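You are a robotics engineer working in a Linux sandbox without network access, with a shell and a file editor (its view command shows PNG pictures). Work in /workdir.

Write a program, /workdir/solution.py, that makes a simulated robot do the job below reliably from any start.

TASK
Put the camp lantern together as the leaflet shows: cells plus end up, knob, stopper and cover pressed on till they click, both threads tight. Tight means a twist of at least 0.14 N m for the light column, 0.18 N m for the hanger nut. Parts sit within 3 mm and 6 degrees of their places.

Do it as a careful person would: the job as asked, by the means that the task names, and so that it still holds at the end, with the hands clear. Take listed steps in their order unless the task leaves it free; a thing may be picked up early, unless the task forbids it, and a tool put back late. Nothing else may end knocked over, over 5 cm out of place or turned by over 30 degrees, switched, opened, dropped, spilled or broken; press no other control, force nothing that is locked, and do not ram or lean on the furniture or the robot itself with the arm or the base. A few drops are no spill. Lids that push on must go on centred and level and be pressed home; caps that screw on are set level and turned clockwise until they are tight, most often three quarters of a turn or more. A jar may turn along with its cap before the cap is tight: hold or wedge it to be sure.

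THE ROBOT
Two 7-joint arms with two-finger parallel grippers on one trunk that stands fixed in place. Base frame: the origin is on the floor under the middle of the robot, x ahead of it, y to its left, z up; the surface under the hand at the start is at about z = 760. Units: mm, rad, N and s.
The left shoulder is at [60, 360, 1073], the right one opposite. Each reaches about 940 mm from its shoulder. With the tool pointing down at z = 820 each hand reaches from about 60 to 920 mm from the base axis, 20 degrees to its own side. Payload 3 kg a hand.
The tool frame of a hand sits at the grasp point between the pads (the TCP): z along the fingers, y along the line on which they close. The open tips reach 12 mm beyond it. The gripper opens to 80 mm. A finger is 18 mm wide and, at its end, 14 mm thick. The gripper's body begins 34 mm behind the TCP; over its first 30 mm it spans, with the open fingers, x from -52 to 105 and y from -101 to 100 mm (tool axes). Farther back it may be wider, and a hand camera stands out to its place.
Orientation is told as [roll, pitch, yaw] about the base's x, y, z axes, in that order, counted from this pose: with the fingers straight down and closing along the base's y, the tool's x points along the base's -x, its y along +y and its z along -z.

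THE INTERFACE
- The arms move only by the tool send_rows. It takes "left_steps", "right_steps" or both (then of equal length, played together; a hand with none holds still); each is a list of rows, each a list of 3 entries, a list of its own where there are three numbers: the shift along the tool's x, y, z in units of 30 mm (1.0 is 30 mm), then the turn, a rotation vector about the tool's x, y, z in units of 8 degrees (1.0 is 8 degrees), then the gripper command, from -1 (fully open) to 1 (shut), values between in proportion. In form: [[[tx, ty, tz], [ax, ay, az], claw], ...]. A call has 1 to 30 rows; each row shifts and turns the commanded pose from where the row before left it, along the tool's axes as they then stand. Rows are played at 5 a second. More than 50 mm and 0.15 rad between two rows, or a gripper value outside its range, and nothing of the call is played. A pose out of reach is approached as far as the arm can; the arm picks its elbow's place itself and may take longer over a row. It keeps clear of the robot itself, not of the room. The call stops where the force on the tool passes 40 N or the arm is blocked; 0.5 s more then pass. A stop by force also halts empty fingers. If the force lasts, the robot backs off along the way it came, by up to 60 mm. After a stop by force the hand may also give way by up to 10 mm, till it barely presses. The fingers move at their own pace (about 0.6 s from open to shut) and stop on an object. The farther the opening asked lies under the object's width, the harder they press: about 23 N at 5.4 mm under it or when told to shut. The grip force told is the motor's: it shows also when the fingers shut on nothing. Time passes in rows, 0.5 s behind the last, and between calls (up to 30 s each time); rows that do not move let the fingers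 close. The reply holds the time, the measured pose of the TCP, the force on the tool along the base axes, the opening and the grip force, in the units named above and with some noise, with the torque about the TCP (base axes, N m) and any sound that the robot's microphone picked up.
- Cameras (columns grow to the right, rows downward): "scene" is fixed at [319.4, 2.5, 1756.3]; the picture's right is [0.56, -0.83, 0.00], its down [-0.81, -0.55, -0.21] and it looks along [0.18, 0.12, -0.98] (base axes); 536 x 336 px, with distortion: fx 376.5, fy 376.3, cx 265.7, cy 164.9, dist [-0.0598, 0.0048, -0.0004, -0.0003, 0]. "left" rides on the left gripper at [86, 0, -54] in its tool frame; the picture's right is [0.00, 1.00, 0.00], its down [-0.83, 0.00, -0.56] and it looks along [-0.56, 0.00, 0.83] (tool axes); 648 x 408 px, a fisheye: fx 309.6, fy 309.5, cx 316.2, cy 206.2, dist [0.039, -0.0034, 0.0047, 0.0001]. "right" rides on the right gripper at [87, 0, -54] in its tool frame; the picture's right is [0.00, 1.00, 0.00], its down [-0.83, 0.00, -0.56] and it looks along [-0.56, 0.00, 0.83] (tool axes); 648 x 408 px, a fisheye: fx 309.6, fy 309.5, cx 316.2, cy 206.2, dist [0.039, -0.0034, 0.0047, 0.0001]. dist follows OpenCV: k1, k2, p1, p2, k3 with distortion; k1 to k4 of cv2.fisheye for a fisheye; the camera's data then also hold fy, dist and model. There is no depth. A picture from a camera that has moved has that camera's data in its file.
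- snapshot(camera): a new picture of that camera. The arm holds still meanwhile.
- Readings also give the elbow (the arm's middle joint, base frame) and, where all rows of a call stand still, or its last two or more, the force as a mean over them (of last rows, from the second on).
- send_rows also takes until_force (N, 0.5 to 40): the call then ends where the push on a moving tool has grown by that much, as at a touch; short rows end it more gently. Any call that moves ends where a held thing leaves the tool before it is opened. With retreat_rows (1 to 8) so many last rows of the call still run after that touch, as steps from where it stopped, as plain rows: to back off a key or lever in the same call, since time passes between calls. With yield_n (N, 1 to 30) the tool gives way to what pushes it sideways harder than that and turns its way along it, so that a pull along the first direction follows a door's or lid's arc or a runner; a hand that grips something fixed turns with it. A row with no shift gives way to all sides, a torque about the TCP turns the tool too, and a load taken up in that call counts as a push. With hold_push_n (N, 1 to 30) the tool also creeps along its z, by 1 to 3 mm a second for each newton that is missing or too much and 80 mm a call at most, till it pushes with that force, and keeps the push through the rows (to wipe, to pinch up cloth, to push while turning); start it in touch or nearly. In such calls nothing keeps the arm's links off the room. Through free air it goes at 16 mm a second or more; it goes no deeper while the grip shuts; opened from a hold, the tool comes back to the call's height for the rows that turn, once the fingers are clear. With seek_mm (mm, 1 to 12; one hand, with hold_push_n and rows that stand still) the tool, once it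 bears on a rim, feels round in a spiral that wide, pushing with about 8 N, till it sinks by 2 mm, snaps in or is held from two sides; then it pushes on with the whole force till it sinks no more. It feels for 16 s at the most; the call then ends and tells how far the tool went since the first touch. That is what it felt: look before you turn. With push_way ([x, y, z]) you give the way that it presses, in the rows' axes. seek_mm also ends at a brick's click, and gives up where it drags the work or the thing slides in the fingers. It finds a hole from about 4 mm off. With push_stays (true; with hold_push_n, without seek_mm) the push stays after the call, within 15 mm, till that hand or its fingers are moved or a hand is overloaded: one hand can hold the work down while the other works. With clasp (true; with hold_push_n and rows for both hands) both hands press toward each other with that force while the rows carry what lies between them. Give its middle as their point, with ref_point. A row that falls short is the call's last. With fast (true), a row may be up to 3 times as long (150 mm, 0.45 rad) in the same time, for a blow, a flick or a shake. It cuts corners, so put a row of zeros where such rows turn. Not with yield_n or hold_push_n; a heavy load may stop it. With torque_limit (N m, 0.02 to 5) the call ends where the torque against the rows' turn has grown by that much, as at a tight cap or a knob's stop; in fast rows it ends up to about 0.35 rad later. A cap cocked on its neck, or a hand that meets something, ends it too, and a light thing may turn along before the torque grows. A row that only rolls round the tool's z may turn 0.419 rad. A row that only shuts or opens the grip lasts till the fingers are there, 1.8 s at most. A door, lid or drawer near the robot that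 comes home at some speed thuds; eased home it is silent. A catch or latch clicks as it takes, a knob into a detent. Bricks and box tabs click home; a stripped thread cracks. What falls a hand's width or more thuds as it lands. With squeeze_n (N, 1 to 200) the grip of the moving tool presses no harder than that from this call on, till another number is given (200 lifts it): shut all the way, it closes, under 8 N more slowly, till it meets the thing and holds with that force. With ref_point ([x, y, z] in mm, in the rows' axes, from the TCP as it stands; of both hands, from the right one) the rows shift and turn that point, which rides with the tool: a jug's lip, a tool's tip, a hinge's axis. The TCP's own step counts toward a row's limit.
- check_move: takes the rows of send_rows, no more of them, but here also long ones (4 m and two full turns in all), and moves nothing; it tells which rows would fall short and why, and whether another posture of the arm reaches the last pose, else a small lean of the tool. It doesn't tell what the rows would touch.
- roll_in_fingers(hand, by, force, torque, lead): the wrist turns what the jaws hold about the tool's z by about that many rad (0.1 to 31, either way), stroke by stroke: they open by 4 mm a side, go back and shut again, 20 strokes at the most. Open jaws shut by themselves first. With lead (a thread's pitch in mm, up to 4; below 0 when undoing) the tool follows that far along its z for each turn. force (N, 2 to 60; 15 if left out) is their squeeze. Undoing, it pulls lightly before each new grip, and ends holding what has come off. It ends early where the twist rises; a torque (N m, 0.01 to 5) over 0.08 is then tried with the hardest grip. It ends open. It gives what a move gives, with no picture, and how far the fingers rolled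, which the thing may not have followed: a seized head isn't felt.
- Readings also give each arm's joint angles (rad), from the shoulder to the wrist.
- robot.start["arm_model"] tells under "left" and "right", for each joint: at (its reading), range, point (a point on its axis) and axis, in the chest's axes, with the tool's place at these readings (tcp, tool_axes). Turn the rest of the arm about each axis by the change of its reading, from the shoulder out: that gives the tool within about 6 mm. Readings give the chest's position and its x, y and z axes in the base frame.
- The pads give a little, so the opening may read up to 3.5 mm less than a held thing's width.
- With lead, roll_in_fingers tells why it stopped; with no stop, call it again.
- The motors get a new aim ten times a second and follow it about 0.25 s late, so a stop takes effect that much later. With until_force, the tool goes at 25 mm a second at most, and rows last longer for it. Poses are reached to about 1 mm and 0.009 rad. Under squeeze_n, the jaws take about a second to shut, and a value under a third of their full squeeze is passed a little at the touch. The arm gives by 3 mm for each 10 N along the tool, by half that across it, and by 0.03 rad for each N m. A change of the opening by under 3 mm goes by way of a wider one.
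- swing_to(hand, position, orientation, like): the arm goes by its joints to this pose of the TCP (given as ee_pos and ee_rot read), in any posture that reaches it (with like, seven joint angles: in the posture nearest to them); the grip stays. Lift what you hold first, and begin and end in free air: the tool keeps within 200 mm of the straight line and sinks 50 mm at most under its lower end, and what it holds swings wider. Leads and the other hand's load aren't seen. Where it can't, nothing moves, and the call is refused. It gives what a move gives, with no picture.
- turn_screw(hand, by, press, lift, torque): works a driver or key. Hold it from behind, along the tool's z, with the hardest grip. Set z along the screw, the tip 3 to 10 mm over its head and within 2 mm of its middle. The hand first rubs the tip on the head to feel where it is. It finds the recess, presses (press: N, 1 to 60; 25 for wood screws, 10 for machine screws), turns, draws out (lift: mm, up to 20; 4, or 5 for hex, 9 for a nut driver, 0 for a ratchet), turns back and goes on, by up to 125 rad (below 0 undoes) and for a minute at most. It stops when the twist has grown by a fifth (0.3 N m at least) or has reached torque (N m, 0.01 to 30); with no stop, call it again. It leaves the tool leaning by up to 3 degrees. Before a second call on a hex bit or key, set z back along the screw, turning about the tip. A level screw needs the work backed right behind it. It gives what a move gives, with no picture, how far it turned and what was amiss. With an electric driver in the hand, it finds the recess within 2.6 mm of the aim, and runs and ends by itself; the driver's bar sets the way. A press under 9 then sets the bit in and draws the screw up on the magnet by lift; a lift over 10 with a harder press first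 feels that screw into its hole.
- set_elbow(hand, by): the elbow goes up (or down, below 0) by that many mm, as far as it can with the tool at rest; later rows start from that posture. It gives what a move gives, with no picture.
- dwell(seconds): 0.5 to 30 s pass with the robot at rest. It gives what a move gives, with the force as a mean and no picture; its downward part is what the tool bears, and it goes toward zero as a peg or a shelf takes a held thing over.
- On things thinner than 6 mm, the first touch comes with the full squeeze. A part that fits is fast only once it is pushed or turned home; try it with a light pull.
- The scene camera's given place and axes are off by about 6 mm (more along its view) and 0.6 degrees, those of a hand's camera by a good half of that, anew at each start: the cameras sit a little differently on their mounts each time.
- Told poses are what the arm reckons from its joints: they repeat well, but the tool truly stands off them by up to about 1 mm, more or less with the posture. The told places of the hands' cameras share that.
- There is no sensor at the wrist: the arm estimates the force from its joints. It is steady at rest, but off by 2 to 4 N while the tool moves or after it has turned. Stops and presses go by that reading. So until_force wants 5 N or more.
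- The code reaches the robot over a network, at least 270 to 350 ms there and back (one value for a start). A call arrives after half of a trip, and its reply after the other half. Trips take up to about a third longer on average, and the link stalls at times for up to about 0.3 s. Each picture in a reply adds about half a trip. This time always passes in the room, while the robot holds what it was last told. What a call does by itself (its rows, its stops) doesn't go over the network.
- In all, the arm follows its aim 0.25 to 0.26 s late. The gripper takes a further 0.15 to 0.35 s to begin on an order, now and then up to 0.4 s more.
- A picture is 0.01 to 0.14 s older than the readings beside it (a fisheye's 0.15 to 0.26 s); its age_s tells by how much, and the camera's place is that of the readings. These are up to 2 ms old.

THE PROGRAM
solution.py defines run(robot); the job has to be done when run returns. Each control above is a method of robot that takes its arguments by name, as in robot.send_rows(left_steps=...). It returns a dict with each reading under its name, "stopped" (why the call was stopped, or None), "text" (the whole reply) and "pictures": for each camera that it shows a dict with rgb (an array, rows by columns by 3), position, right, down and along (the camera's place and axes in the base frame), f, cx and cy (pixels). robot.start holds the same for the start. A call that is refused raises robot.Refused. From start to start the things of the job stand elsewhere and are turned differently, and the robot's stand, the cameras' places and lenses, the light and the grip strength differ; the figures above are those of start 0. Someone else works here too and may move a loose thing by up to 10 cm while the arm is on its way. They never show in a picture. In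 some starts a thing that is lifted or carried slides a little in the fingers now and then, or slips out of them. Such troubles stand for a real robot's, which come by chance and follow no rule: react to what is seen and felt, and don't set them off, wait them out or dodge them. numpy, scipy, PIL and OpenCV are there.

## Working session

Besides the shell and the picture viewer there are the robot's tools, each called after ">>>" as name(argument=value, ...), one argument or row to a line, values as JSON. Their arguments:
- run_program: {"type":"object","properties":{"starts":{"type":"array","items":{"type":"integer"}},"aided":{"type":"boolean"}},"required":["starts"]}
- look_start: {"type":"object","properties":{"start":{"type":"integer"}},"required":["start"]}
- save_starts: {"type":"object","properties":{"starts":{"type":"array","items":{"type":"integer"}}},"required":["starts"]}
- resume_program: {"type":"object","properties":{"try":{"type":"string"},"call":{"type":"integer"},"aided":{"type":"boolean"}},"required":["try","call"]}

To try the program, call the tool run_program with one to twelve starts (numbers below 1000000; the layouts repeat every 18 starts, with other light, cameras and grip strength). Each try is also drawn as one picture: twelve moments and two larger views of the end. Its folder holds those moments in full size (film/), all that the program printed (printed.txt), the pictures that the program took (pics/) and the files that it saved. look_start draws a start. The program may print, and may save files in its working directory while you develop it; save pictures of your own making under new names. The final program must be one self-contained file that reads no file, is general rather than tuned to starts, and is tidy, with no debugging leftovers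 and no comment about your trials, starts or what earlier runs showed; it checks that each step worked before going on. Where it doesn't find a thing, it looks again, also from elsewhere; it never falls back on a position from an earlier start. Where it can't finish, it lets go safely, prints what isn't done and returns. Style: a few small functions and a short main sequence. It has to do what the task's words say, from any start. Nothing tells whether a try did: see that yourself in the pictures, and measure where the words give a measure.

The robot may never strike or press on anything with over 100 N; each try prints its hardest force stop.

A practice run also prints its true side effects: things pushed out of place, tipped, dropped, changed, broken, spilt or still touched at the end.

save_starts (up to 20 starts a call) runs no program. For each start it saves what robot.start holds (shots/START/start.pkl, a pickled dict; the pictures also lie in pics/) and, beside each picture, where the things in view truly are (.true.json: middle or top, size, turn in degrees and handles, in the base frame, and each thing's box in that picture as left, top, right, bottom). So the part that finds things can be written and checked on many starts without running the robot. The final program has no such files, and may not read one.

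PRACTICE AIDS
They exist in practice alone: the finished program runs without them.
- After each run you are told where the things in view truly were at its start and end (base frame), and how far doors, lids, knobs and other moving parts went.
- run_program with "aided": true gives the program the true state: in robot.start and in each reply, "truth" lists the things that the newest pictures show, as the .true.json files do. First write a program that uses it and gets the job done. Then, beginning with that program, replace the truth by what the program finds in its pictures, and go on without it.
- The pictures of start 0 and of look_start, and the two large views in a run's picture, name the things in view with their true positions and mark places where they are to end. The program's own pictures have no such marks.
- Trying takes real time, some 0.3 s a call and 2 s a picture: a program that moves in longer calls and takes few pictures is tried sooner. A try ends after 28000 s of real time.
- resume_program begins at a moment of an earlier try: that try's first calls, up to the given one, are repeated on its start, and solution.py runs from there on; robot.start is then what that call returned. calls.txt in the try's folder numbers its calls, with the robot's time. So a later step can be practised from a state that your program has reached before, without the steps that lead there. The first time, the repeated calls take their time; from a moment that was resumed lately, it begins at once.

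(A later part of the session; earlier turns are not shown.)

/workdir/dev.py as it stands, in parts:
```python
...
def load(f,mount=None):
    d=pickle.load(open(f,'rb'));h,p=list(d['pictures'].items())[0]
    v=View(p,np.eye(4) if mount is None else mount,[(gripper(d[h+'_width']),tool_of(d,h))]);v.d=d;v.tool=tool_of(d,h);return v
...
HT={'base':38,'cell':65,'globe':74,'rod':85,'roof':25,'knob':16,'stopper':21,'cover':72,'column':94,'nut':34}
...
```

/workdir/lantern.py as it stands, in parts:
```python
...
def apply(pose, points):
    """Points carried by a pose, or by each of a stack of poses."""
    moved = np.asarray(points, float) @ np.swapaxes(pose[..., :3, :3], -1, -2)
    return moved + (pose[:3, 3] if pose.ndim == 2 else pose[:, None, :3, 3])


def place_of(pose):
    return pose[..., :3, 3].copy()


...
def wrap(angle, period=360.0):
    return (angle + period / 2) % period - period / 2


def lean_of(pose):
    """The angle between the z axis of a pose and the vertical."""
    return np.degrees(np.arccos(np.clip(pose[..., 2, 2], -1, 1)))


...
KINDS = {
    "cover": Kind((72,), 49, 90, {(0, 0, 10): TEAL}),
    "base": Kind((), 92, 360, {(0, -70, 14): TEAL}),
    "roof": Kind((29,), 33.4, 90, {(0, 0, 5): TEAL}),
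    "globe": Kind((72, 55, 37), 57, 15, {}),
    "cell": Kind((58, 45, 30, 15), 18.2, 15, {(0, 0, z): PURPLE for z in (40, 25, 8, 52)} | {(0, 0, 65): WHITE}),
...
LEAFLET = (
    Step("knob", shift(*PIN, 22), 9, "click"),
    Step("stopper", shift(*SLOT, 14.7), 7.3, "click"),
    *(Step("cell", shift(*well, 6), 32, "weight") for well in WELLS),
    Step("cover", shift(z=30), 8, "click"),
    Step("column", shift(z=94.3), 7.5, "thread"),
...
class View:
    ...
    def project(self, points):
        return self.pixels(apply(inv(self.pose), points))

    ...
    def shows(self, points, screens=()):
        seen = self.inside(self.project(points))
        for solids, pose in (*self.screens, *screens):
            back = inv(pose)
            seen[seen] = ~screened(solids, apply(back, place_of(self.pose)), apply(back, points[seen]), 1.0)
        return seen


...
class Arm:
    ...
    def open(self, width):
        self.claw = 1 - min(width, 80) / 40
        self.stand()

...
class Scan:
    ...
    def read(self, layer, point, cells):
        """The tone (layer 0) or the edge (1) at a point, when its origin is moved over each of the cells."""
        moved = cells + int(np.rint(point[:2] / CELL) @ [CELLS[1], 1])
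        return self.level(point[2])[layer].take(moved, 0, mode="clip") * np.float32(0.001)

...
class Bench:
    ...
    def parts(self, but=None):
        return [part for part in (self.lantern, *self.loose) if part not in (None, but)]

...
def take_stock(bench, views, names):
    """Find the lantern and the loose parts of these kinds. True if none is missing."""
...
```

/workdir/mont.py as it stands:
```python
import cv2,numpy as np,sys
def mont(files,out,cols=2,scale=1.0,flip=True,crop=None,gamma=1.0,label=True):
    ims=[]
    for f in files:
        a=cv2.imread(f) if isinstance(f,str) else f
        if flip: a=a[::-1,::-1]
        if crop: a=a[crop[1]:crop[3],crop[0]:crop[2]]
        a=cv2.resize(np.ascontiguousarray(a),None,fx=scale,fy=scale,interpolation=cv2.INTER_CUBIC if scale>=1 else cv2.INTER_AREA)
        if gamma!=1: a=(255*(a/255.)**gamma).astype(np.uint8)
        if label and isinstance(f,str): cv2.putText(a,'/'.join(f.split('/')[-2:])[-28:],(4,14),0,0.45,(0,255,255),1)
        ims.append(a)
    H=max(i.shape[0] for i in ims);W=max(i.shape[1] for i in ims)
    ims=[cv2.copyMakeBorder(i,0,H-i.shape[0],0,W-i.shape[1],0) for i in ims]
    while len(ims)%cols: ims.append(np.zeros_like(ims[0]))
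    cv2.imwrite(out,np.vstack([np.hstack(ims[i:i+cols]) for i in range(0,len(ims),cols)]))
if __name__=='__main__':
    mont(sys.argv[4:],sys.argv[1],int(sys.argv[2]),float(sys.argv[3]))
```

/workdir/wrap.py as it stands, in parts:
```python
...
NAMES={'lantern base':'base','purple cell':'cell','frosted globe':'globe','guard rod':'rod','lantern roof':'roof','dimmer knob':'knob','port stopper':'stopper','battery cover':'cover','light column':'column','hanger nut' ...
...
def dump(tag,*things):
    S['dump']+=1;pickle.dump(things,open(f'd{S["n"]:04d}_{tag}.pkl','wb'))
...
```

>>> run_program(
  starts=[67,68,69,70,71,72,73,75,76,80,81,79],
  aided=true,
)

```text
start 67: the program ran to its end; ended at 457 s after 225 calls; force stops 0; side effects: none; picture: runs/054_start67/film.png
truly, at the start (base frame, mm): lantern base middle [641.0, 32.0, 785.0], turned -99.0 degrees; purple cell middle [625.0, 337.0, 799.0], turned -137.0 degrees; purple cell middle [642.0, 259.0, 799.0], turned -90.0 degrees; purple cell middle [642.0, 221.0, 799.0], turned -90.0 degrees; purple cell middle [641.0, 130.0, 799.0], turned -123.0 degrees; frosted globe middle [463.0, -24.0, 803.0], turned -135.0 degrees; guard rod middle [642.0, -83.0, 808.0], turned -90.0 degrees; guard rod middle [642.0, -121.0, 808.0], turned -90.0 degrees; guard rod middle [642.0, -159.0, 808.0], turned -90.0 degrees; guard rod middle [642.0, -197.0, 808.0], turned -90.0 degrees; lantern roof middle [502.0, -163.0, 778.0], turned 100.0 degrees; dimmer knob middle [400.0, 104.0, 774.0], turned 2.0 degrees; port stopper middle [392.0, 51.0, 776.0], turned 180.0 degrees; battery cover middle [419.0, 306.0, 802.0], turned 37.0 degrees; light column middle [487.0, 208.0, 813.0], turned 18.0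 degrees; hanger nut middle [391.0, -216.0, 783.0], turned -137.0 degrees
truly, at the end (base frame, mm): lantern base middle [641.0, 32.0, 785.0], turned -99.0 degrees; purple cell middle [625.0, 337.0, 799.0], turned -137.0 degrees; purple cell middle [642.0, 259.0, 799.0], turned -90.0 degrees; purple cell middle [642.0, 221.0, 799.0], turned -90.0 degrees; purple cell middle [641.0, 130.0, 799.0], turned -123.0 degrees; frosted globe middle [657.0, 30.0, 891.0], turned 155.0 degrees; guard rod middle [714.0, -53.0, 765.0], turned -15.0 degrees; guard rod middle [642.0, -121.0, 808.0], turned -90.0 degrees; guard rod middle [686.0, 2.0, 897.0], turned -37.0 degrees; guard rod middle [579.0, -227.0, 771.0], turned -151.0 degrees; lantern roof middle [502.0, -163.0, 778.0], turned 100.0 degrees; dimmer knob middle [400.0, 104.0, 774.0], turned 2.0 degrees; port stopper middle [392.0, 51.0, 776.0], turned 180.0 degrees; battery cover middle [657.0, 30.0, 832.0], turned -9.0 degrees; light column middle [487.0, 208.0, 813.0], turned 18.0 degrees; hanger nut middle [477.0, -134.0, 796.0], turned -102.0 degrees
JOB late

start 68: the program ran to its end; ended at 474 s after 226 calls; force stops 0; side effects: none; picture: runs/054_start68/film.png
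truly, at the start (base frame, mm): lantern base middle [632.0, -7.0, 785.0], turned 79.0 degrees; purple cell middle [657.0, 287.0, 799.0], turned -92.0 degrees; purple cell middle [656.0, 249.0, 799.0], turned -92.0 degrees; purple cell middle [655.0, 211.0, 799.0], turned -92.0 degrees; purple cell middle [645.0, 115.0, 799.0], turned 137.0 degrees; frosted globe middle [434.0, -257.0, 803.0], turned -15.0 degrees; guard rod middle [646.0, -93.0, 808.0], turned -92.0 degrees; guard rod middle [645.0, -131.0, 808.0], turned -92.0 degrees; guard rod middle [643.0, -169.0, 808.0], turned -92.0 degrees; guard rod middle [642.0, -207.0, 808.0], turned -92.0 degrees; lantern roof middle [538.0, -182.0, 778.0], turned -92.0 degrees; dimmer knob middle [514.0, -264.0, 774.0], turned -148.0 degrees; port stopper middle [515.0, 98.0, 776.0], turned 113.0 degrees; battery cover middle [507.0, 325.0, 802.0], turned -35.0 degrees; light column middle [447.0, 26.0, 813.0], turned 129.0 degrees; hanger nut middle [454.0, -125.0, 783.0], turned -47.0 degrees
truly, at the end (base frame, mm): lantern base middle [632.0, -7.0, 785.0], turned 79.0 degrees; purple cell middle [657.0, 287.0, 799.0], turned -92.0 degrees; purple cell middle [656.0, 249.0, 799.0], turned -92.0 degrees; purple cell middle [655.0, 211.0, 799.0], turned -92.0 degrees; purple cell middle [645.0, 115.0, 799.0], turned 137.0 degrees; frosted globe middle [616.0, -4.0, 891.0], turned -13.0 degrees; guard rod middle [654.0, -20.0, 897.0], turned -108.0 degrees; guard rod middle [645.0, -131.0, 808.0], turned -92.0 degrees; guard rod middle [593.0, -175.0, 771.0], turned -179.0 degrees; guard rod middle [622.0, -325.0, 765.0], turned 103.0 degrees; lantern roof middle [538.0, -174.0, 778.0], turned -85.0 degrees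; dimmer knob middle [514.0, -264.0, 774.0], turned -148.0 degrees; port stopper middle [515.0, 98.0, 776.0], turned 113.0 degrees; battery cover middle [616.0, -4.0, 832.0], turned -11.0 degrees; light column middle [447.0, 26.0, 813.0], turned 129.0 degrees; hanger nut middle [455.0, -124.0, 783.0], turned -47.0 degrees
JOB late

start 69: the program ran to its end; ended at 440 s after 195 calls; force stops 0; side effects: none; picture: runs/054_start69/film.png
truly, at the start (base frame, mm): lantern base middle [633.0, 17.0, 785.0], turned 76.0 degrees; purple cell middle [615.0, 326.0, 799.0], turned -113.0 degrees; purple cell middle [642.0, 259.0, 799.0], turned -90.0 degrees; purple cell middle [642.0, 221.0, 799.0], turned -90.0 degrees; purple cell middle [724.0, 102.0, 776.0], turned -40.0 degrees; frosted globe middle [497.0, -88.0, 803.0], turned -95.0 degrees; guard rod middle [642.0, -83.0, 808.0], turned -90.0 degrees; guard rod middle [642.0, -121.0, 808.0], turned -90.0 degrees; guard rod middle [642.0, -159.0, 808.0], turned -90.0 degrees; guard rod middle [642.0, -197.0, 808.0], turned -90.0 degrees; lantern roof middle [508.0, -273.0, 778.0], turned -126.0 degrees; dimmer knob middle [441.0, -177.0, 774.0], turned -39.0 degrees; port stopper middle [400.0, -15.0, 776.0], turned 58.0 degrees; battery cover middle [418.0, 321.0, 802.0], turned 137.0 degrees; light column middle [415.0, 93.0, 813.0], turned -149.0 degrees; hanger nut middle [355.0, -164.0, 777.0], turned -62.0 degrees
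truly, at the end (base frame, mm): lantern base middle [633.0, 17.0, 785.0], turned 76.0 degrees; purple cell middle [598.0, 130.0, 775.0], turned 13.0 degrees; purple cell middle [628.0, 77.0, 775.0], turned -105.0 degrees; purple cell middle [691.0, 109.0, 775.0], turned -144.0 degrees; purple cell middle [717.0, 103.0, 774.0], turned 22.0 degrees; frosted globe middle [497.0, -88.0, 803.0], turned -95.0 degrees; guard rod middle [642.0, -83.0, 808.0], turned -90.0 degrees; guard rod middle [642.0, -121.0, 808.0], turned -90.0 degrees; guard rod middle [642.0, -159.0, 808.0], turned -90.0 degrees; guard rod middle [642.0, -197.0, 808.0], turned -90.0 degrees; lantern roof middle [508.0, -273.0, 778.0], turned -126.0 degrees; dimmer knob middle [464.0, -161.0, 774.0], turned -21.0 degrees; port stopper middle [643.0, 32.0, 810.0], turned 159.0 degrees; battery cover middle [583.0, 3.0, 829.0], turned 158.0 degrees; light column middle [415.0, 93.0, 813.0], turned -149.0 degrees; hanger nut middle [355.0, -164.0, 777.0], turned -62.0 degrees
JOB early

start 70: the program ran to its end; ended at 452 s after 216 calls; force stops 0; side effects: none; picture: runs/054_start70/film.png
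truly, at the start (base frame, mm): lantern base middle [636.0, 0.0, 785.0], turned -90.0 degrees; purple cell middle [692.0, 247.0, 799.0], turned -90.0 degrees; purple cell middle [692.0, 209.0, 799.0], turned -90.0 degrees; purple cell middle [692.0, 171.0, 799.0], turned -90.0 degrees; purple cell middle [639.0, 90.0, 799.0], turned -50.0 degrees; frosted globe middle [545.0, -107.0, 803.0], turned -172.0 degrees; guard rod middle [692.0, -133.0, 808.0], turned -90.0 degrees; guard rod middle [692.0, -171.0, 808.0], turned -90.0 degrees; guard rod middle [692.0, -209.0, 808.0], turned -90.0 degrees; guard rod middle [692.0, -247.0, 808.0], turned -90.0 degrees; lantern roof middle [587.0, -225.0, 778.0], turned -90.0 degrees; dimmer knob middle [596.0, 138.0, 774.0], turned 6.0 degrees; port stopper middle [414.0, -210.0, 770.0], turned 20.0 degrees; battery cover middle [562.0, 325.0, 802.0], turned -36.0 degrees; light column middle [407.0, 58.0, 807.0], turned 97.0 degrees; hanger nut middle [582.0, -304.0, 783.0], turned 118.0 degrees
truly, at the end (base frame, mm): lantern base middle [636.0, 0.0, 785.0], turned -90.0 degrees; purple cell middle [692.0, 247.0, 799.0], turned -90.0 degrees; purple cell middle [692.0, 209.0, 799.0], turned -90.0 degrees; purple cell middle [692.0, 171.0, 799.0], turned -90.0 degrees; purple cell middle [639.0, 90.0, 799.0], turned -50.0 degrees; frosted globe middle [545.0, -107.0, 803.0], turned -172.0 degrees; guard rod middle [648.0, -72.0, 808.0], turned -133.0 degrees; guard rod middle [692.0, -171.0, 808.0], turned -90.0 degrees; guard rod middle [650.0, -271.0, 771.0], turned 16.0 degrees; guard rod middle [686.0, -52.0, 808.0], turned -6.0 degrees; lantern roof middle [586.0, -214.0, 778.0], turned -86.0 degrees; dimmer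 knob middle [596.0, 138.0, 774.0], turned 6.0 degrees; port stopper middle [414.0, -210.0, 770.0], turned 20.0 degrees; battery cover middle [544.0, 384.0, 799.0], turned -31.0 degrees; light column middle [548.0, 3.0, 786.0], turned -136.0 degrees; hanger nut middle [581.0, -302.0, 783.0], turned 118.0 degrees
JOB late

start 71: the program ran to its end; ended at 466 s after 233 calls; force stops 0; side effects: none; picture: runs/054_start71/film.png
truly, at the start (base frame, mm): lantern base middle [664.0, 61.0, 785.0], turned -67.0 degrees; purple cell middle [667.0, 330.0, 799.0], turned 90.0 degrees; purple cell middle [692.0, 259.0, 799.0], turned -90.0 degrees; purple cell middle [692.0, 221.0, 799.0], turned -90.0 degrees; purple cell middle [692.0, 183.0, 799.0], turned -90.0 degrees; frosted globe middle [451.0, -29.0, 803.0], turned 115.0 degrees; guard rod middle [692.0, -83.0, 808.0], turned -90.0 degrees; guard rod middle [692.0, -121.0, 808.0], turned -90.0 degrees; guard rod middle [692.0, -159.0, 808.0], turned -90.0 degrees; guard rod middle [692.0, -197.0, 808.0], turned -90.0 degrees; lantern roof middle [587.0, -175.0, 778.0], turned -90.0 degrees; dimmer knob middle [445.0, -138.0, 774.0], turned -170.0 degrees; port stopper middle [441.0, 44.0, 776.0], turned 132.0 degrees; battery cover middle [494.0, 352.0, 802.0], turned 142.0 degrees; light column middle [514.0, 43.0, 813.0], turned -33.0 degrees; hanger nut middle [512.0, -257.0, 783.0], turned -40.0 degrees
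truly, at the end (base frame, mm): lantern base middle [664.0, 61.0, 785.0], turned -67.0 degrees; purple cell middle [667.0, 330.0, 799.0], turned 90.0 degrees; purple cell middle [692.0, 259.0, 799.0], turned -90.0 degrees; purple cell middle [692.0, 221.0, 799.0], turned -90.0 degrees; purple cell middle [692.0, 183.0, 799.0], turned -90.0 degrees; frosted globe middle [680.0, 67.0, 891.0], turned -27.0 degrees; guard rod middle [662.0, -129.0, 771.0], turned 3.0 degrees; guard rod middle [708.0, -29.0, 808.0], turned -63.0 degrees; guard rod middle [692.0, -159.0, 808.0], turned -90.0 degrees; guard rod middle [686.0, -168.0, 824.0], turned -108.0 degrees; lantern roof middle [614.0, -46.0, 795.0], turned -59.0 degrees; dimmer knob middle [445.0, -138.0, 774.0], turned -170.0 degrees; port stopper middle [441.0, 44.0, 776.0], turned 132.0 degrees; battery cover middle [679.0, 67.0, 832.0], turned 113.0 degrees; light column middle [514.0, 43.0, 813.0], turned -33.0 degrees
JOB late

start 72: the program ran to its end; ended at 508 s after 240 calls; force stops 0; side effects: none; picture: runs/054_start72/film.png
truly, at the start (base frame, mm): lantern base middle [544.0, 52.0, 785.0], turned 82.0 degrees; purple cell middle [591.0, 382.0, 799.0], turned 165.0 degrees; purple cell middle [552.0, 357.0, 799.0], turned 157.0 degrees; purple cell middle [592.0, 271.0, 799.0], turned -90.0 degrees; purple cell middle [608.0, 153.0, 799.0], turned 41.0 degrees; frosted globe middle [329.0, -90.0, 803.0], turned -124.0 degrees; guard rod middle [592.0, -33.0, 808.0], turned -90.0 degrees; guard rod middle [592.0, -71.0, 808.0], turned -90.0 degrees; guard rod middle [592.0, -109.0, 808.0], turned -90.0 degrees; guard rod middle [592.0, -147.0, 808.0], turned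 -90.0 degrees; lantern roof middle [446.0, -85.0, 778.0], turned 85.0 degrees; dimmer knob middle [310.0, -158.0, 768.0], turned -175.0 degrees; port stopper middle [387.0, 134.0, 776.0], turned -153.0 degrees; battery cover middle [439.0, 353.0, 802.0], turned 149.0 degrees; light column middle [432.0, 53.0, 813.0], turned -177.0 degrees; hanger nut middle [377.0, 80.0, 783.0], turned -66.0 degrees
truly, at the end (base frame, mm): lantern base middle [544.0, 52.0, 785.0], turned 82.0 degrees; purple cell middle [591.0, 382.0, 799.0], turned 165.0 degrees; purple cell middle [552.0, 357.0, 799.0], turned 157.0 degrees; purple cell middle [592.0, 271.0, 799.0], turned -90.0 degrees; purple cell middle [608.0, 153.0, 799.0], turned 41.0 degrees; frosted globe middle [528.0, 55.0, 891.0], turned -46.0 degrees; guard rod middle [536.0, 0.0, 808.0], turned -20.0 degrees; guard rod middle [522.0, 2.0, 808.0], turned 12.0 degrees; guard rod middle [592.0, -109.0, 808.0], turned -90.0 degrees; guard rod middle [582.0, -211.0, 771.0], turned -67.0 degrees; lantern roof middle [446.0, -85.0, 778.0], turned 85.0 degrees; dimmer knob middle [310.0, -158.0, 768.0], turned -175.0 degrees; port stopper middle [377.0, 145.0, 776.0], turned 85.0 degrees; battery cover middle [528.0, 54.0, 832.0], turned -98.0 degrees; light column middle [432.0, 53.0, 813.0], turned -177.0 degrees; hanger nut middle [59.0, 190.0, 60.0], turned 133.0 degrees
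JOB late

start 73: the program ran to its end; ended at 415 s after 200 calls; force stops 0; side effects: lantern nut on the floor; pencil was pushed out of place; picture: runs/054_start73/film.png
truly, at the start (base frame, mm): lantern base middle [691.0, 59.0, 785.0], turned 117.0 degrees; purple cell middle [692.0, 347.0, 799.0], turned -90.0 degrees; purple cell middle [692.0, 309.0, 799.0], turned -90.0 degrees; purple cell middle [692.0, 271.0, 799.0], turned -90.0 degrees; purple cell middle [760.0, 161.0, 793.0], turned -78.0 degrees; frosted globe middle [603.0, 209.0, 803.0], turned -120.0 degrees; guard rod middle [692.0, -33.0, 808.0], turned -90.0 degrees; guard rod middle [692.0, -71.0, 808.0], turned -90.0 degrees; guard rod middle [692.0, -109.0, 808.0], turned -90.0 degrees; guard rod middle [692.0, -147.0, 808.0], turned -90.0 degrees; lantern roof middle [543.0, 89.0, 778.0], turned -69.0 degrees; dimmer knob middle [538.0, -201.0, 774.0], turned -105.0 degrees; port stopper middle [458.0, -37.0, 776.0], turned 62.0 degrees; battery cover middle [578.0, 377.0, 802.0], turned 42.0 degrees; light column middle [405.0, 119.0, 807.0], turned 42.0 degrees; hanger nut middle [452.0, 65.0, 783.0], turned 12.0 degrees
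truly, at the end (base frame, mm): lantern base middle [691.0, 59.0, 785.0], turned 117.0 degrees; purple cell middle [646.0, 192.0, 775.0], turned -3.0 degrees; purple cell middle [717.0, 170.0, 775.0], turned 69.0 degrees; purple cell middle [654.0, 275.0, 785.0], turned -100.0 degrees; purple cell middle [760.0, 161.0, 793.0], turned -78.0 degrees; frosted globe middle [603.0, 209.0, 803.0], turned -121.0 degrees; guard rod middle [692.0, -33.0, 808.0], turned -90.0 degrees; guard rod middle [692.0, -71.0, 808.0], turned -90.0 degrees; guard rod middle [692.0, -109.0, 808.0], turned -90.0 degrees; guard rod middle [692.0, -147.0, 808.0], turned -90.0 degrees; lantern roof middle [543.0, 89.0, 778.0], turned -69.0 degrees; dimmer knob middle [614.0, -105.0, 774.0], turned -89.0 degrees; port stopper middle [569.0, 4.0, 773.0], turned 11.0 degrees; battery cover middle [593.0, 191.0, 833.0], turned -77.0 degrees; light column middle [405.0, 119.0, 807.0], turned 42.0 degrees
JOB early

start 75: the program ran to its end; ended at 490 s after 237 calls; force stops 0; side effects: none; picture: runs/054_start75/film.png
truly, at the start (base frame, mm): lantern base middle [601.0, 95.0, 785.0], turned 8.0 degrees; purple cell middle [642.0, 347.0, 799.0], turned -90.0 degrees; purple cell middle [642.0, 309.0, 799.0], turned -90.0 degrees; purple cell middle [686.0, 234.0, 799.0], turned 135.0 degrees; purple cell middle [727.0, 102.0, 778.0], turned 113.0 degrees; frosted globe middle [364.0, 54.0, 802.0], turned -156.0 degrees; guard rod middle [642.0, -33.0, 808.0], turned -90.0 degrees; guard rod middle [642.0, -71.0, 808.0], turned -90.0 degrees; guard rod middle [642.0, -109.0, 808.0], turned -90.0 degrees; guard rod middle [642.0, -147.0, 808.0], turned -90.0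 degrees; lantern roof middle [508.0, -219.0, 778.0], turned -90.0 degrees; dimmer knob middle [397.0, -122.0, 774.0], turned 2.0 degrees; port stopper middle [544.0, -2.0, 776.0], turned -78.0 degrees; battery cover middle [500.0, 357.0, 802.0], turned 93.0 degrees; light column middle [463.0, -16.0, 813.0], turned -110.0 degrees; hanger nut middle [561.0, -78.0, 783.0], turned 166.0 degrees
truly, at the end (base frame, mm): lantern base middle [601.0, 95.0, 785.0], turned 8.0 degrees; purple cell middle [642.0, 347.0, 799.0], turned -90.0 degrees; purple cell middle [642.0, 309.0, 799.0], turned -90.0 degrees; purple cell middle [686.0, 234.0, 799.0], turned 135.0 degrees; purple cell middle [727.0, 102.0, 778.0], turned 113.0 degrees; frosted globe middle [600.0, 111.0, 891.0], turned -119.0 degrees; guard rod middle [548.0, -40.0, 771.0], turned -107.0 degrees; guard rod middle [593.0, -84.0, 771.0], turned 169.0 degrees; guard rod middle [763.0, -89.0, 765.0], turned 0.0 degrees; guard rod middle [642.0, -147.0, 808.0], turned -91.0 degrees; lantern roof middle [444.0, 88.0, 778.0], turned 86.0 degrees; dimmer knob middle [397.0, -122.0, 774.0], turned 2.0 degrees; port stopper middle [528.0, -77.0, 773.0], turned 42.0 degrees; battery cover middle [599.0, 111.0, 832.0], turned 98.0 degrees; light column middle [463.0, -16.0, 813.0], turned -110.0 degrees; hanger nut middle [561.0, -78.0, 783.0], turned 166.0 degrees
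JOB late

start 76: the program ran to its end; ended at 425 s after 201 calls; force stops 0; side effects: none; picture: runs/054_start76/film.png
truly, at the start (base frame, mm): lantern base middle [695.0, 100.0, 785.0], turned 85.0 degrees; purple cell middle [701.0, 387.0, 799.0], turned -92.0 degrees; purple cell middle [700.0, 349.0, 799.0], turned -92.0 degrees; purple cell middle [699.0, 311.0, 799.0], turned -92.0 degrees; purple cell middle [697.0, 273.0, 799.0], turned -92.0 degrees; frosted globe middle [446.0, 276.0, 803.0], turned -163.0 degrees; guard rod middle [689.0, 8.0, 808.0], turned -92.0 degrees; guard rod middle [687.0, -30.0, 808.0], turned -92.0 degrees; guard rod middle [686.0, -68.0, 808.0], turned -92.0 degrees; guard rod middle [685.0, -106.0, 808.0], turned -92.0 degrees; lantern roof middle [611.0, -99.0, 778.0], turned 174.0 degrees; dimmer knob middle [461.0, 191.0, 774.0], turned -149.0 degrees; port stopper middle [435.0, -45.0, 776.0], turned -52.0 degrees; battery cover middle [506.0, 415.0, 802.0], turned -140.0 degrees; light column middle [536.0, 173.0, 813.0], turned -60.0 degrees; hanger nut middle [527.0, -156.0, 783.0], turned -76.0 degrees
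truly, at the end (base frame, mm): lantern base middle [695.0, 100.0, 785.0], turned 85.0 degrees; purple cell middle [701.0, 387.0, 799.0], turned -92.0 degrees; purple cell middle [700.0, 349.0, 799.0], turned -91.0 degrees; purple cell middle [659.0, 211.0, 775.0], turned -14.0 degrees; purple cell middle [754.0, 191.0, 774.0], turned 19.0 degrees; frosted globe middle [446.0, 276.0, 803.0], turned -163.0 degrees; guard rod middle [688.0, 8.0, 808.0], turned -92.0 degrees; guard rod middle [687.0, -30.0, 808.0], turned -92.0 degrees; guard rod middle [686.0, -68.0, 808.0], turned -92.0 degrees; guard rod middle [685.0, -106.0, 808.0], turned -92.0 degrees; lantern roof middle [611.0, -99.0, 778.0], turned 174.0 degrees; dimmer knob middle [572.0, 143.0, 774.0], turned 155.0 degrees; port stopper middle [434.0, -44.0, 776.0], turned -52.0 degrees; battery cover middle [606.0, 332.0, 802.0], turned 156.0 degrees; light column middle [536.0, 173.0, 813.0], turned -60.0 degrees; hanger nut middle [531.0, -84.0, 776.0], turned -84.0 degrees
JOB early

start 80: the program ran to its end; ended at 377 s after 179 calls; force stops 0; side effects: none; picture: runs/054_start80/film.png
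truly, at the start (base frame, mm): lantern base middle [574.0, 15.0, 785.0], turned 6.0 degrees; purple cell middle [546.0, 313.0, 799.0], turned -88.0 degrees; purple cell middle [592.0, 259.0, 799.0], turned -90.0 degrees; purple cell middle [592.0, 221.0, 799.0], turned -90.0 degrees; purple cell middle [597.0, 151.0, 799.0], turned 83.0 degrees; frosted globe middle [522.0, 152.0, 803.0], turned -38.0 degrees; guard rod middle [592.0, -83.0, 808.0], turned -90.0 degrees; guard rod middle [592.0, -121.0, 808.0], turned -90.0 degrees; guard rod middle [592.0, -159.0, 808.0], turned -90.0 degrees; guard rod middle [592.0, -197.0, 808.0], turned -90.0 degrees; lantern roof middle [476.0, -124.0, 778.0], turned -104.0 degrees; dimmer knob middle [335.0, -81.0, 774.0], turned 172.0 degrees; port stopper middle [448.0, -28.0, 776.0], turned 110.0 degrees; battery cover middle [430.0, 288.0, 802.0], turned 127.0 degrees; light column middle [476.0, 61.0, 813.0], turned 171.0 degrees; hanger nut middle [409.0, -257.0, 783.0], turned 47.0 degrees
truly, at the end (base frame, mm): lantern base middle [574.0, 15.0, 785.0], turned 6.0 degrees; purple cell middle [547.0, 266.0, 799.0], turned -114.0 degrees; purple cell middle [592.0, 259.0, 799.0], turned -90.0 degrees; purple cell middle [592.0, 221.0, 799.0], turned -90.0 degrees; purple cell middle [597.0, 151.0, 799.0], turned 83.0 degrees; frosted globe middle [522.0, 152.0, 803.0], turned -37.0 degrees; guard rod middle [592.0, -83.0, 808.0], turned -90.0 degrees; guard rod middle [592.0, -121.0, 808.0], turned -90.0 degrees; guard rod middle [592.0, -159.0, 808.0], turned -90.0 degrees; guard rod middle [592.0, -197.0, 808.0], turned -90.0 degrees; lantern roof middle [476.0, -124.0, 778.0], turned -104.0 degrees; dimmer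 knob middle [392.0, -68.0, 774.0], turned 154.0 degrees; port stopper middle [462.0, -26.0, 776.0], turned 118.0 degrees; battery cover middle [531.0, 161.0, 833.0], turned -159.0 degrees; light column middle [476.0, 61.0, 813.0], turned 171.0 degrees; hanger nut middle [503.0, -86.0, 796.0], turned 10.0 degrees
JOB early

start 81: the program ran to its end; ended at 405 s after 186 calls; force stops 0; side effects: none; picture: runs/054_start81/film.png
truly, at the start (base frame, mm): lantern base middle [697.0, -29.0, 785.0], turned -37.0 degrees; purple cell middle [692.0, 247.0, 799.0], turned -90.0 degrees; purple cell middle [692.0, 209.0, 799.0], turned -90.0 degrees; purple cell middle [692.0, 171.0, 799.0], turned -90.0 degrees; purple cell middle [692.0, 133.0, 799.0], turned -90.0 degrees; frosted globe middle [591.0, 166.0, 803.0], turned -99.0 degrees; guard rod middle [692.0, -133.0, 808.0], turned -90.0 degrees; guard rod middle [692.0, -171.0, 808.0], turned -90.0 degrees; guard rod middle [692.0, -209.0, 808.0], turned -90.0 degrees; guard rod middle [692.0, -247.0, 808.0], turned -90.0 degrees; lantern roof middle [462.0, -237.0, 778.0], turned -116.0 degrees; dimmer knob middle [571.0, -124.0, 774.0], turned 160.0 degrees; port stopper middle [432.0, -134.0, 776.0], turned -141.0 degrees; battery cover middle [482.0, 260.0, 802.0], turned 152.0 degrees; light column middle [492.0, -94.0, 813.0], turned 132.0 degrees; hanger nut middle [571.0, -304.0, 783.0], turned 75.0 degrees
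truly, at the end (base frame, mm): lantern base middle [697.0, -29.0, 785.0], turned -37.0 degrees; purple cell middle [769.0, 190.0, 772.0], turned -71.0 degrees; purple cell middle [692.0, 209.0, 799.0], turned -90.0 degrees; purple cell middle [576.0, -202.0, 775.0], turned 59.0 degrees; purple cell middle [698.0, 77.0, 799.0], turned -105.0 degrees; frosted globe middle [591.0, 166.0, 803.0], turned -99.0 degrees; guard rod middle [692.0, -133.0, 808.0], turned -90.0 degrees; guard rod middle [692.0, -171.0, 808.0], turned -90.0 degrees; guard rod middle [692.0, -209.0, 808.0], turned -90.0 degrees; guard rod middle [692.0, -247.0, 808.0], turned -90.0 degrees; lantern roof middle [462.0, -237.0, 778.0], turned -116.0 degrees; dimmer knob middle [570.0, -124.0, 774.0], turned 160.0 degrees; port stopper middle [432.0, -134.0, 776.0], turned -141.0 degrees; battery cover middle [523.0, 218.0, 802.0], turned 154.0 degrees; light column middle [492.0, -94.0, 813.0], turned 132.0 degrees; hanger nut middle [564.0, -299.0, 783.0], turned 76.0 degrees
JOB early

start 79: the program ran to its end; ended at 498 s after 247 calls; force stops 0; side effects: none; picture: runs/054_start79/film.png
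truly, at the start (base frame, mm): lantern base middle [601.0, 124.0, 785.0], turned -172.0 degrees; purple cell middle [642.0, 397.0, 799.0], turned -90.0 degrees; purple cell middle [642.0, 359.0, 799.0], turned -90.0 degrees; purple cell middle [642.0, 321.0, 799.0], turned -90.0 degrees; purple cell middle [623.0, 223.0, 799.0], turned -150.0 degrees; frosted globe middle [489.0, 50.0, 803.0], turned -76.0 degrees; guard rod middle [642.0, 17.0, 808.0], turned -90.0 degrees; guard rod middle [642.0, -21.0, 808.0], turned -90.0 degrees; guard rod middle [642.0, -59.0, 808.0], turned -90.0 degrees; guard rod middle [642.0, -97.0, 808.0], turned -90.0 degrees; lantern roof middle [495.0, -80.0, 778.0], turned 134.0 degrees; dimmer knob middle [398.0, 85.0, 774.0], turned -141.0 degrees; port stopper middle [347.0, 184.0, 770.0], turned 160.0 degrees; battery cover middle [471.0, 467.0, 802.0], turned 114.0 degrees; light column middle [555.0, 259.0, 813.0], turned 25.0 degrees; hanger nut middle [477.0, 176.0, 783.0], turned -121.0 degrees
truly, at the end (base frame, mm): lantern base middle [597.0, 147.0, 785.0], turned -172.0 degrees; purple cell middle [634.0, 421.0, 799.0], turned -89.0 degrees; purple cell middle [635.0, 383.0, 799.0], turned -89.0 degrees; purple cell middle [635.0, 345.0, 799.0], turned -89.0 degrees; purple cell middle [618.0, 246.0, 799.0], turned -150.0 degrees; frosted globe middle [486.0, 71.0, 803.0], turned -75.0 degrees; guard rod middle [639.0, 42.0, 808.0], turned -101.0 degrees; guard rod middle [640.0, 4.0, 808.0], turned -93.0 degrees; guard rod middle [641.0, -35.0, 808.0], turned -90.0 degrees; guard rod middle [641.0, -73.0, 808.0], turned -89.0 degrees; lantern roof middle [494.0, -58.0, 778.0], turned 135.0 degrees; dimmer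 knob middle [394.0, 104.0, 774.0], turned -140.0 degrees; port stopper middle [347.0, 184.0, 770.0], turned 160.0 degrees; battery cover middle [478.0, 469.0, 802.0], turned 114.0 degrees; light column middle [549.0, 281.0, 813.0], turned 25.0 degrees; hanger nut middle [472.0, 197.0, 783.0], turned -120.0 degrees
JOB late
```

```bash
cd /workdir; for s in 67 68 69 70 71 72 73 75 76 79 80 81; do echo "## $s"; grep -E "FALLEN|skip|setup|no plan|STOPPED|Trouble|REACH" runs/054_start$s/log.txt | cut -c1-130 | sed -e 's/^\[[0-9]* [0-9]*s\] //' -e 's/FALLEN //' -e 's/\[[0-9., ]*\]$//' | tr '\n' ';' ; echo; done; grep -v "^       " runs/054_start79/log.txt | cut -c1-150 | sed -n 1,40p
```

```text
## 67
no plan globe;skip roof the hand met something on its way to the roof;no plan column;rod [714.0, -53.0, 765.0] -15.0 90 ;rod [686.0, 2.0, 897.0] -37.0 0 ;rod [579.0, -227.0, 771.0] -151.0 90 ;nut [477.0, -134.0, 796.0] -102.0 0 ;
## 68
no plan column;no plan globe;rod [654.0, -20.0, 897.0] -108.0 0 ;rod [593.0, -175.0, 771.0] -179.0 90 ;rod [622.0, -325.0, 765.0] 103.0 90 ;roof [538.0, -174.0, 778.0] -85.0 0 ;nut [455.0, -124.0, 783.0] -47.0 0 ;
## 69
no plan nut;cell [598.0, 130.0, 775.0] 13.0 90 ;cell [628.0, 77.0, 775.0] -105.0 90 ;cell [691.0, 109.0, 775.0] -144.0 90 ;knob [464.0, -161.0, 774.0] -21.0 0 ;stopper [643.0, 32.0, 810.0] 159.0 93 ;cover [583.0, 3.0, 829.0] 158.0 30 ;nut [355.0, -164.0, 777.0] -62.0 0 ;
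## 70
setup the cover is not where it was seen;globe [545.0, -107.0, 803.0] -172.0 0 ;rod [648.0, -72.0, 808.0] -133.0 0 ;rod [650.0, -271.0, 771.0] 16.0 90 ;rod [686.0, -52.0, 808.0] -6.0 0 ;roof [586.0, -214.0, 778.0] -86.0 0 ;cover [544.0, 384.0, 799.0] -31.0 4 ;column [548.0, 3.0, 786.0] -136.0 79 ;nut [581.0, -302.0, 783.0] 118.0 0 ;
## 71
no plan column;no plan globe;   STOPPED stopped in row 11 (right hand): the held thing left the tool; the commanded pose is now the measured one;rod [662.0, -129.0, 771.0] 3.0 90 ;rod [708.0, -29.0, 808.0] -63.0 0 ;rod [686.0, -168.0, 824.0] -108.0 0 ;roof [614.0, -46.0, 795.0] -59.0 22 ;nut [632.0, -28.0, 783.0] 62.0 0 ;
## 72
no plan column;no plan globe;rod [536.0, 0.0, 808.0] -20.0 0 ;rod [522.0, 2.0, 808.0] 12.0 0 ;rod [582.0, -211.0, 771.0] -67.0 90 ;roof [446.0, -85.0, 778.0] 85.0 0 ;stopper [377.0, 145.0, 776.0] 85.0 90 ;nut [59.0, 190.0, 60.0] 133.0 90 ;   OUT OF REACH;   OUT OF REACH;   OUT OF REACH;
## 73
cell [646.0, 192.0, 775.0] -3.0 90 ;cell [717.0, 170.0, 775.0] 69.0 90 ;cell [654.0, 275.0, 785.0] -100.0 110 ;knob [614.0, -105.0, 774.0] -89.0 0 ;stopper [569.0, 4.0, 773.0] 11.0 90 ;cover [593.0, 191.0, 833.0] -77.0 0 ;nut [1038.0, -597.0, 14.0] -97.0 88 ;
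## 75
no plan globe;no plan column;skip nut the hand met something on its way to the nut;rod [548.0, -40.0, 771.0] -107.0 90 ;rod [593.0, -84.0, 771.0] 169.0 90 ;rod [763.0, -89.0, 765.0] 0.0 90 ;roof [444.0, 88.0, 778.0] 86.0 180 ;stopper [528.0, -77.0, 773.0] 42.0 90 ;
## 76
cell [700.0, 349.0, 799.0] -91.0 0 ;cell [659.0, 211.0, 775.0] -14.0 90 ;cell [754.0, 191.0, 774.0] 19.0 99 ;knob [572.0, 143.0, 774.0] 155.0 0 ;stopper [434.0, -44.0, 776.0] -52.0 0 ;cover [606.0, 332.0, 802.0] 156.0 0 ;nut [531.0, -84.0, 776.0] -84.0 127 ;
## 79
setup the lantern is not where it was seen;skip nut the nut is not where it was seen;skip globe the globe is not where it was seen;skip rod the fingers found no rod;skip roof the roof is not where it was seen;skip rod the rod is not where it was seen;skip column the column is not where it was seen;skip rod the rod is not where it was seen;cell [634.0, 421.0, 799.0] -89.0 0 ;cell [635.0, 383.0, 799.0] -89.0 0 ;cell [635.0, 345.0, 799.0] -89.0 0 ;cell [618.0, 246.0, 799.0] -150.0 0 ;globe [486.0, 71.0, 803.0] -75.0 0 ;rod [639.0, 42.0, 808.0] -101.0 0 ;rod [640.0, 4.0, 808.0] -93.0 0 ;rod [641.0, -35.0, 808.0] -90.0 0 ;rod [641.0, -73.0, 808.0] -89.0 0 ;roof [494.0, -58.0, 778.0] 135.0 0 ;knob [394.0, 104.0, 774.0] -140.0 0 ;cover [478.0, 469.0, 802.0] 114.0 0 ;column [549.0, 281.0, 813.0] 25.0 0 ;nut [472.0, 197.0, 783.0] -120.0 0 ;
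## 80
skip cell the cell is not where it was seen;skip cell the cell is not where it was seen;cell [547.0, 266.0, 799.0] -114.0 0 ;knob [392.0, -68.0, 774.0] 154.0 0 ;stopper [462.0, -26.0, 776.0] 118.0 0 ;cover [531.0, 161.0, 833.0] -159.0 0 ;nut [503.0, -86.0, 796.0] 10.0 0 ;
## 81
no plan stopper;skip cover the hand met something on its way to the cover;cell [769.0, 190.0, 772.0] -71.0 96 ;cell [576.0, -202.0, 775.0] 59.0 90 ;cell [698.0, 77.0, 799.0] -105.0 0 ;knob [570.0, -124.0, 774.0] 160.0 0 ;cover [523.0, 218.0, 802.0] 154.0 0 ;nut [564.0, -299.0, 783.0] 76.0 0 ;
[26 45s] stock True 15s cpu
[38 81s] mount [0.81, -2.65, -0.21, -0.07, -0.22, 0.07] support 0.88 8
[51 110s] mount [-2.29, -1.68, 4.76, -0.58, 0.0, 0.08] support 0.92 8
[51 110s] stock True 39s cpu
[51 110s] === step 0 cover: cover [471.2 466.8 766. ] y24.4 l0.0 left tilt 0 -> [603.5 107.8 796. ] y-82.3 l0.0 cost 0.0 (0s)
[57 150s]   measure cover [471.3 466.9 765.6] y24.4 l0.0 moved [ 0.1  0.  -0.4  0.  -0.  -0. ] ev 0.38 | err [ 0.3 -0.1 -0.5] yaw 114.0 tilt 0
[60 155s]   feel 9 free short [-0.4 -0.3 -0.5] F [ 0.5 -0.3  1.1]
[65 164s]   hold cover tip moved [-0.2  0.5  0.4] turn [-0.1 -0.2  0.4] sup 0.81 w 47.9 | err [ 0.7 -0.1 -1.2] yaw 7.0 tilt 0
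[65 164s]   track [603.5 107.8 765.1] y-172.4 l0.0 moved [ 0.1  0.  -0.9 -0.   0.  -0.1] sup 0.90 | err [ 0.4 -0.4 -0.9] yaw -172.0 tilt 0
[67 168s]   feel 9 TOUCH short [-0.  -3.1 13.2] F [ 1.4 -4.4  1.3]
[69 169s]   hold cover tip moved [-12.2  -0.2   7. ] turn [-0.  -9.1  2. ] sup 0.29 w 47.9 | err [ 0.3  4.5 -7.8] yaw 7.0 tilt 25
[69 169s] setup the lantern is not where it was seen
[72 177s]   hold cover tip moved [-7.8 -0.2 -3.9] turn [ 0.4 -7.5 -1.8] sup 0.38 w 47.8 | err [-1.9 -0.2 -5.5] yaw 116.0 tilt 15
[74 182s]   feel 5 TOUCH short [ 0.7 -0.5  5.9] F [-1.3  0.3 -2.1]
[90 206s] skip nut the nut is not where it was seen
[101 223s] skip globe the globe is not where it was seen
[112 239s]   measure rod [642.2  14.7 760. ] y0.0 l0.0 moved [-0.2 -1.8 -6.   0.   0.   0. ] ev 0.15 | err [ 2.2 11.7 -5.5] yaw -89.0 tilt 0
[115 245s]   feel 9 free short [0.6 0.4 0.7] F [-1.5  1.5 -0.5]
[116 247s] skip rod the fingers found no rod
[127 264s] skip roof the roof is not where it was seen
[138 282s] skip rod the rod is not where it was seen
[149 299s] skip column the column is not where it was seen
[160 317s] skip rod the rod is not where it was seen
[193 373s] FALLEN cell [634.0, 421.0, 799.0] -89.0 0 [18.0, 18.0, 66.0]
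[200 389s] FALLEN cell [635.0, 383.0, 799.0] -89.0 0 [18.0, 18.0, 66.0]
[206 402s] FALLEN cell [635.0, 345.0, 799.0] -89.0 0 [18.0, 18.0, 66.0]
[212 416s] FALLEN cell [618.0, 246.0, 799.0] -150.0 0 [18.0, 18.0, 66.0]
[218 429s] FALLEN globe [486.0, 71.0, 803.0] -75.0 0 [57.0, 57.0, 74.0]
[218 429s] FALLEN rod [639.0, 42.0, 808.0] -101.0 0 [10.0, 10.0, 85.0]
[224 442s] FALLEN rod [640.0, 4.0, 808.0] -93.0 0 [10.0, 10.0, 85.0]
[230 456s] FALLEN rod [641.0, -35.0, 808.0] -90.0 0 [10.0, 10.0, 85.0]
[237 475s] FALLEN rod [641.0, -73.0, 808.0] -89.0 0 [10.0, 10.0, 85.0]
[243 489s] FALLEN roof [494.0, -58.0, 778.0] 135.0 0 [92.0, 92.0, 25.0]
[243 489s] FALLEN knob [394.0, 104.0, 774.0] -140.0 0 [20.0, 20.0, 16.0]
[243 489s] FALLEN cover [478.0, 469.0, 802.0] 114.0 0 [92.0, 92.0, 72.0]
[243 489s] FALLEN column [549.0, 281.0, 813.0] 25.0 0 [26.0, 26.0, 94.0]
[243 489s] FALLEN nut [472.0, 197.0, 783.0] -120.0 0 [28.0, 28.0, 34.0]
```

```bash
cd /workdir; cat > t22.py <<'E'
"""offline: find the let-go parts of run 054"""
import sys,time,copy
from dev import *
import wrap
L.print=print;wrap.note=lambda *a:None;wrap.dump=lambda *a:None
ORIG=L.LEAFLET
def case(s):
    b,first,firstparts,views,close,truth,drops=pickle.load(open(f'runs/054_start{s}/fallen.pkl','rb'))
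    late='late' in open(f'runs/054_start{s}/printed.txt').read()
    by={t.name:t for t in ORIG}
    L.LEAFLET=(by['cover'],by['globe'])+tuple(t for t in ORIG if t.name not in('cover','globe')) if late else ORIG
    T=[]
    for t in truth:
        c=np.array(t['centre'],float)
        if not any(u['name']==t['name'] and norm(c-u['centre'])<6 for u in T): T.append(t)
    b.first_views=first;b.ghosts=[]
    return b,views,close,T,drops,firstparts
def mid(p): return apply(p.pose,[0,-16,19]) if p.name=='base' else apply(p.pose,[0,0,17]) if p.name=='nut' else p.middle
def report(s,b,T):
    o=[]
    for t in T:
        n=NAMES[t['name']]
        if any(x.name==n for x in L.LEAFLET[:b.done]): continue
        c=[p for p in b.parts() if p.name==n];p=min(c,key=lambda p:norm(mid(p)-t['centre'])) if c else None
        e=norm(mid(p)-t['centre']) if p else 999
        if e>4 or t['tilt']>3 or t['centre'][2]>HT[n]/2+770: o.append(f"{'MISS ' if e>8 else ''}{n}{np.int_(t['centre']).tolist()} t{t['tilt']}"+(f" e{e:.0f} l{lean_of(p.pose):.0f} r{p.rated:.2f}" if e<=8 else ''))
    for p in b.parts():
        if min([norm(mid(p)-t['centre']) for t in T if NAMES[t['name']]==p.name]+[99])>8: o.append(f'FALSE {p.name}{np.int_(mid(p)).tolist()} l{lean_of(p.pose):.0f} r{p.rated:.2f}')
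    print(s,'; '.join(o),flush=True)
if __name__=='__main__':
    for s in map(int,sys.argv[1:]):
        b,views,close,T,drops,_=case(s);t=time.time();L.take_stock(b,views,KINDS);report(s,b,T)
        pickle.dump(b,open(f'found/f{s}.pkl','wb'))
E
export OMP_NUM_THREADS=1 OPENBLAS_NUM_THREADS=1; (python3 t22.py 67 68 69 70 71 72 > o1.txt 2>&1 & python3 t22.py 73 75 76 80 81 > o2.txt 2>&1; wait); cat o1.txt o2.txt; python3 mont.py v/a.png 3 0.55 $(ls runs/054_start79/pics/*left.png | sed -n '9,14p') 2>&1; ls runs/054_start79/pics/*.png | sed -n '15,26p'
```

```text
67 MISS rod[714, -53, 765] t90; MISS rod[686, 2, 897] t0; rod[579, -227, 771] t90 e4 l90 r0.20; MISS nut[477, -134, 796] t0; FALSE nut[313, 386, 791] l90 r0.42; FALSE rod[438, 156, 770] l90 r0.21
68 MISS rod[654, -20, 897] t0; MISS rod[593, -175, 771] t90; MISS rod[622, -325, 765] t90
69 MISS cell[598, 130, 775] t90; cell[628, 77, 775] t90 e1 l90 r0.21; cell[691, 109, 775] t90 e1 l91 r0.24; MISS cell[717, 103, 774] t80; roof[508, -273, 778] t5 e1 l5 r0.45; MISS stopper[643, 32, 810] t93; MISS cover[583, 3, 829] t30; MISS nut[355, -164, 777] t0; FALSE nut[372, -168, 779] l84 r0.36
70 MISS rod[650, -271, 771] t90; cover[544, 384, 799] t4 e1 l4 r0.47; MISS column[548, 3, 786] t79; FALSE column[521, 17, 812] l0 r0.20
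71 MISS rod[662, -129, 771] t90; MISS rod[686, -168, 824] t0; roof[614, -46, 795] t22 e4 l14 r0.30; MISS nut[632, -28, 783] t0
72 MISS rod[582, -211, 771] t90; stopper[377, 145, 776] t90 e5 l17 r0.37; MISS nut[59, 190, 60] t90
73 MISS cell[646, 192, 775] t90; cell[717, 170, 775] t90 e1 l88 r0.28; MISS cell[654, 275, 785] t110; MISS globe[603, 209, 803] t0; stopper[569, 4, 773] t90 e4 l0 r0.41; MISS cover[593, 191, 833] t0; MISS nut[1038, -597, 14] t88; FALSE cover[599, 169, 812] l92 r0.24; FALSE globe[596, 203, 803] l0 r0.30
75 cell[727, 102, 778] t74 e7 l112 r0.30; MISS rod[548, -40, 771] t90; rod[593, -84, 771] t90 e2 l91 r0.24; MISS rod[763, -89, 765] t90; MISS roof[444, 88, 778] t180; stopper[528, -77, 773] t90 e4 l0 r0.39
76 cell[659, 211, 775] t90 e1 l90 r0.27; cell[754, 191, 774] t99 e1 l83 r0.27; nut[531, -84, 776] t127 e8 l116 r0.33
80 globe[522, 152, 803] t0 e6 l7 r0.25; MISS cover[531, 161, 833] t0; MISS nut[503, -86, 796] t0; FALSE cover[534, 153, 813] l88 r0.22; FALSE nut[323, -187, 779] l93 r0.23
81 cell[769, 190, 772] t96 e2 l84 r0.27; cell[576, -202, 775] t90 e1 l90 r0.29
runs/054_start79/pics/048_right.png
runs/054_start79/pics/053_left.png
runs/054_start79/pics/057_left.png
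runs/054_start79/pics/061_left.png
runs/054_start79/pics/065_left.png
runs/054_start79/pics/069_left.png
runs/054_start79/pics/072_left.png
runs/054_start79/pics/082_left.png
runs/054_start79/pics/086_left.png
runs/054_start79/pics/090_left.png
runs/054_start79/pics/099_left.png
runs/054_start79/pics/107_left.png
```

```bash
cd /workdir; cat > t23.py <<'E'
from t22 import *
def crop(v,pt,size=110,zoom=1.45):
    c=v.project(np.array([pt],float))[0];size=size*340/norm(place_of(v.pose)-pt);zoom=160/size;o=c-size/2
    return cv2.warpAffine(v.rgb,np.array([[zoom,0,-o[0]*zoom],[0,zoom,-o[1]*zoom]],float),(160,160),flags=cv2.INTER_CUBIC).clip(0,255).astype(np.uint8)[...,::-1]
rows=[]
for s,pts in ((67,[(714,-53,765),(579,-227,771)]),(68,[(593,-175,771),(622,-325,765)]),(70,[(650,-271,771),(548,3,786)]),(71,[(662,-129,771)]),(72,[(582,-211,771)]),(75,[(548,-40,771),(763,-89,765)]),(69,[(598,130,775)]),(73,[(646,192,775)])):
    b,views,close,T,drops,_=case(s)
    for pt in pts:
        r=[crop(v,pt) for v in views if v.shows(np.array([pt],float))[0]][:3];r+=[r[0]*0]*(3-len(r))
        r+=[crop(v,pt) for c,vs in close if norm(c-pt)<4 for v in vs][:1];r+=[r[0]*0]*(4-len(r));rows.append(np.hstack(r))
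cv2.imwrite('v/a.png',np.hstack([np.vstack(rows[:6]),np.vstack(rows[6:])]))
E
python3 t23.py; python3 mont.py v/b.png 2 0.8 runs/054_start79/pics/065_left.png runs/054_start79/pics/069_left.png
```

```text
(no output)
```

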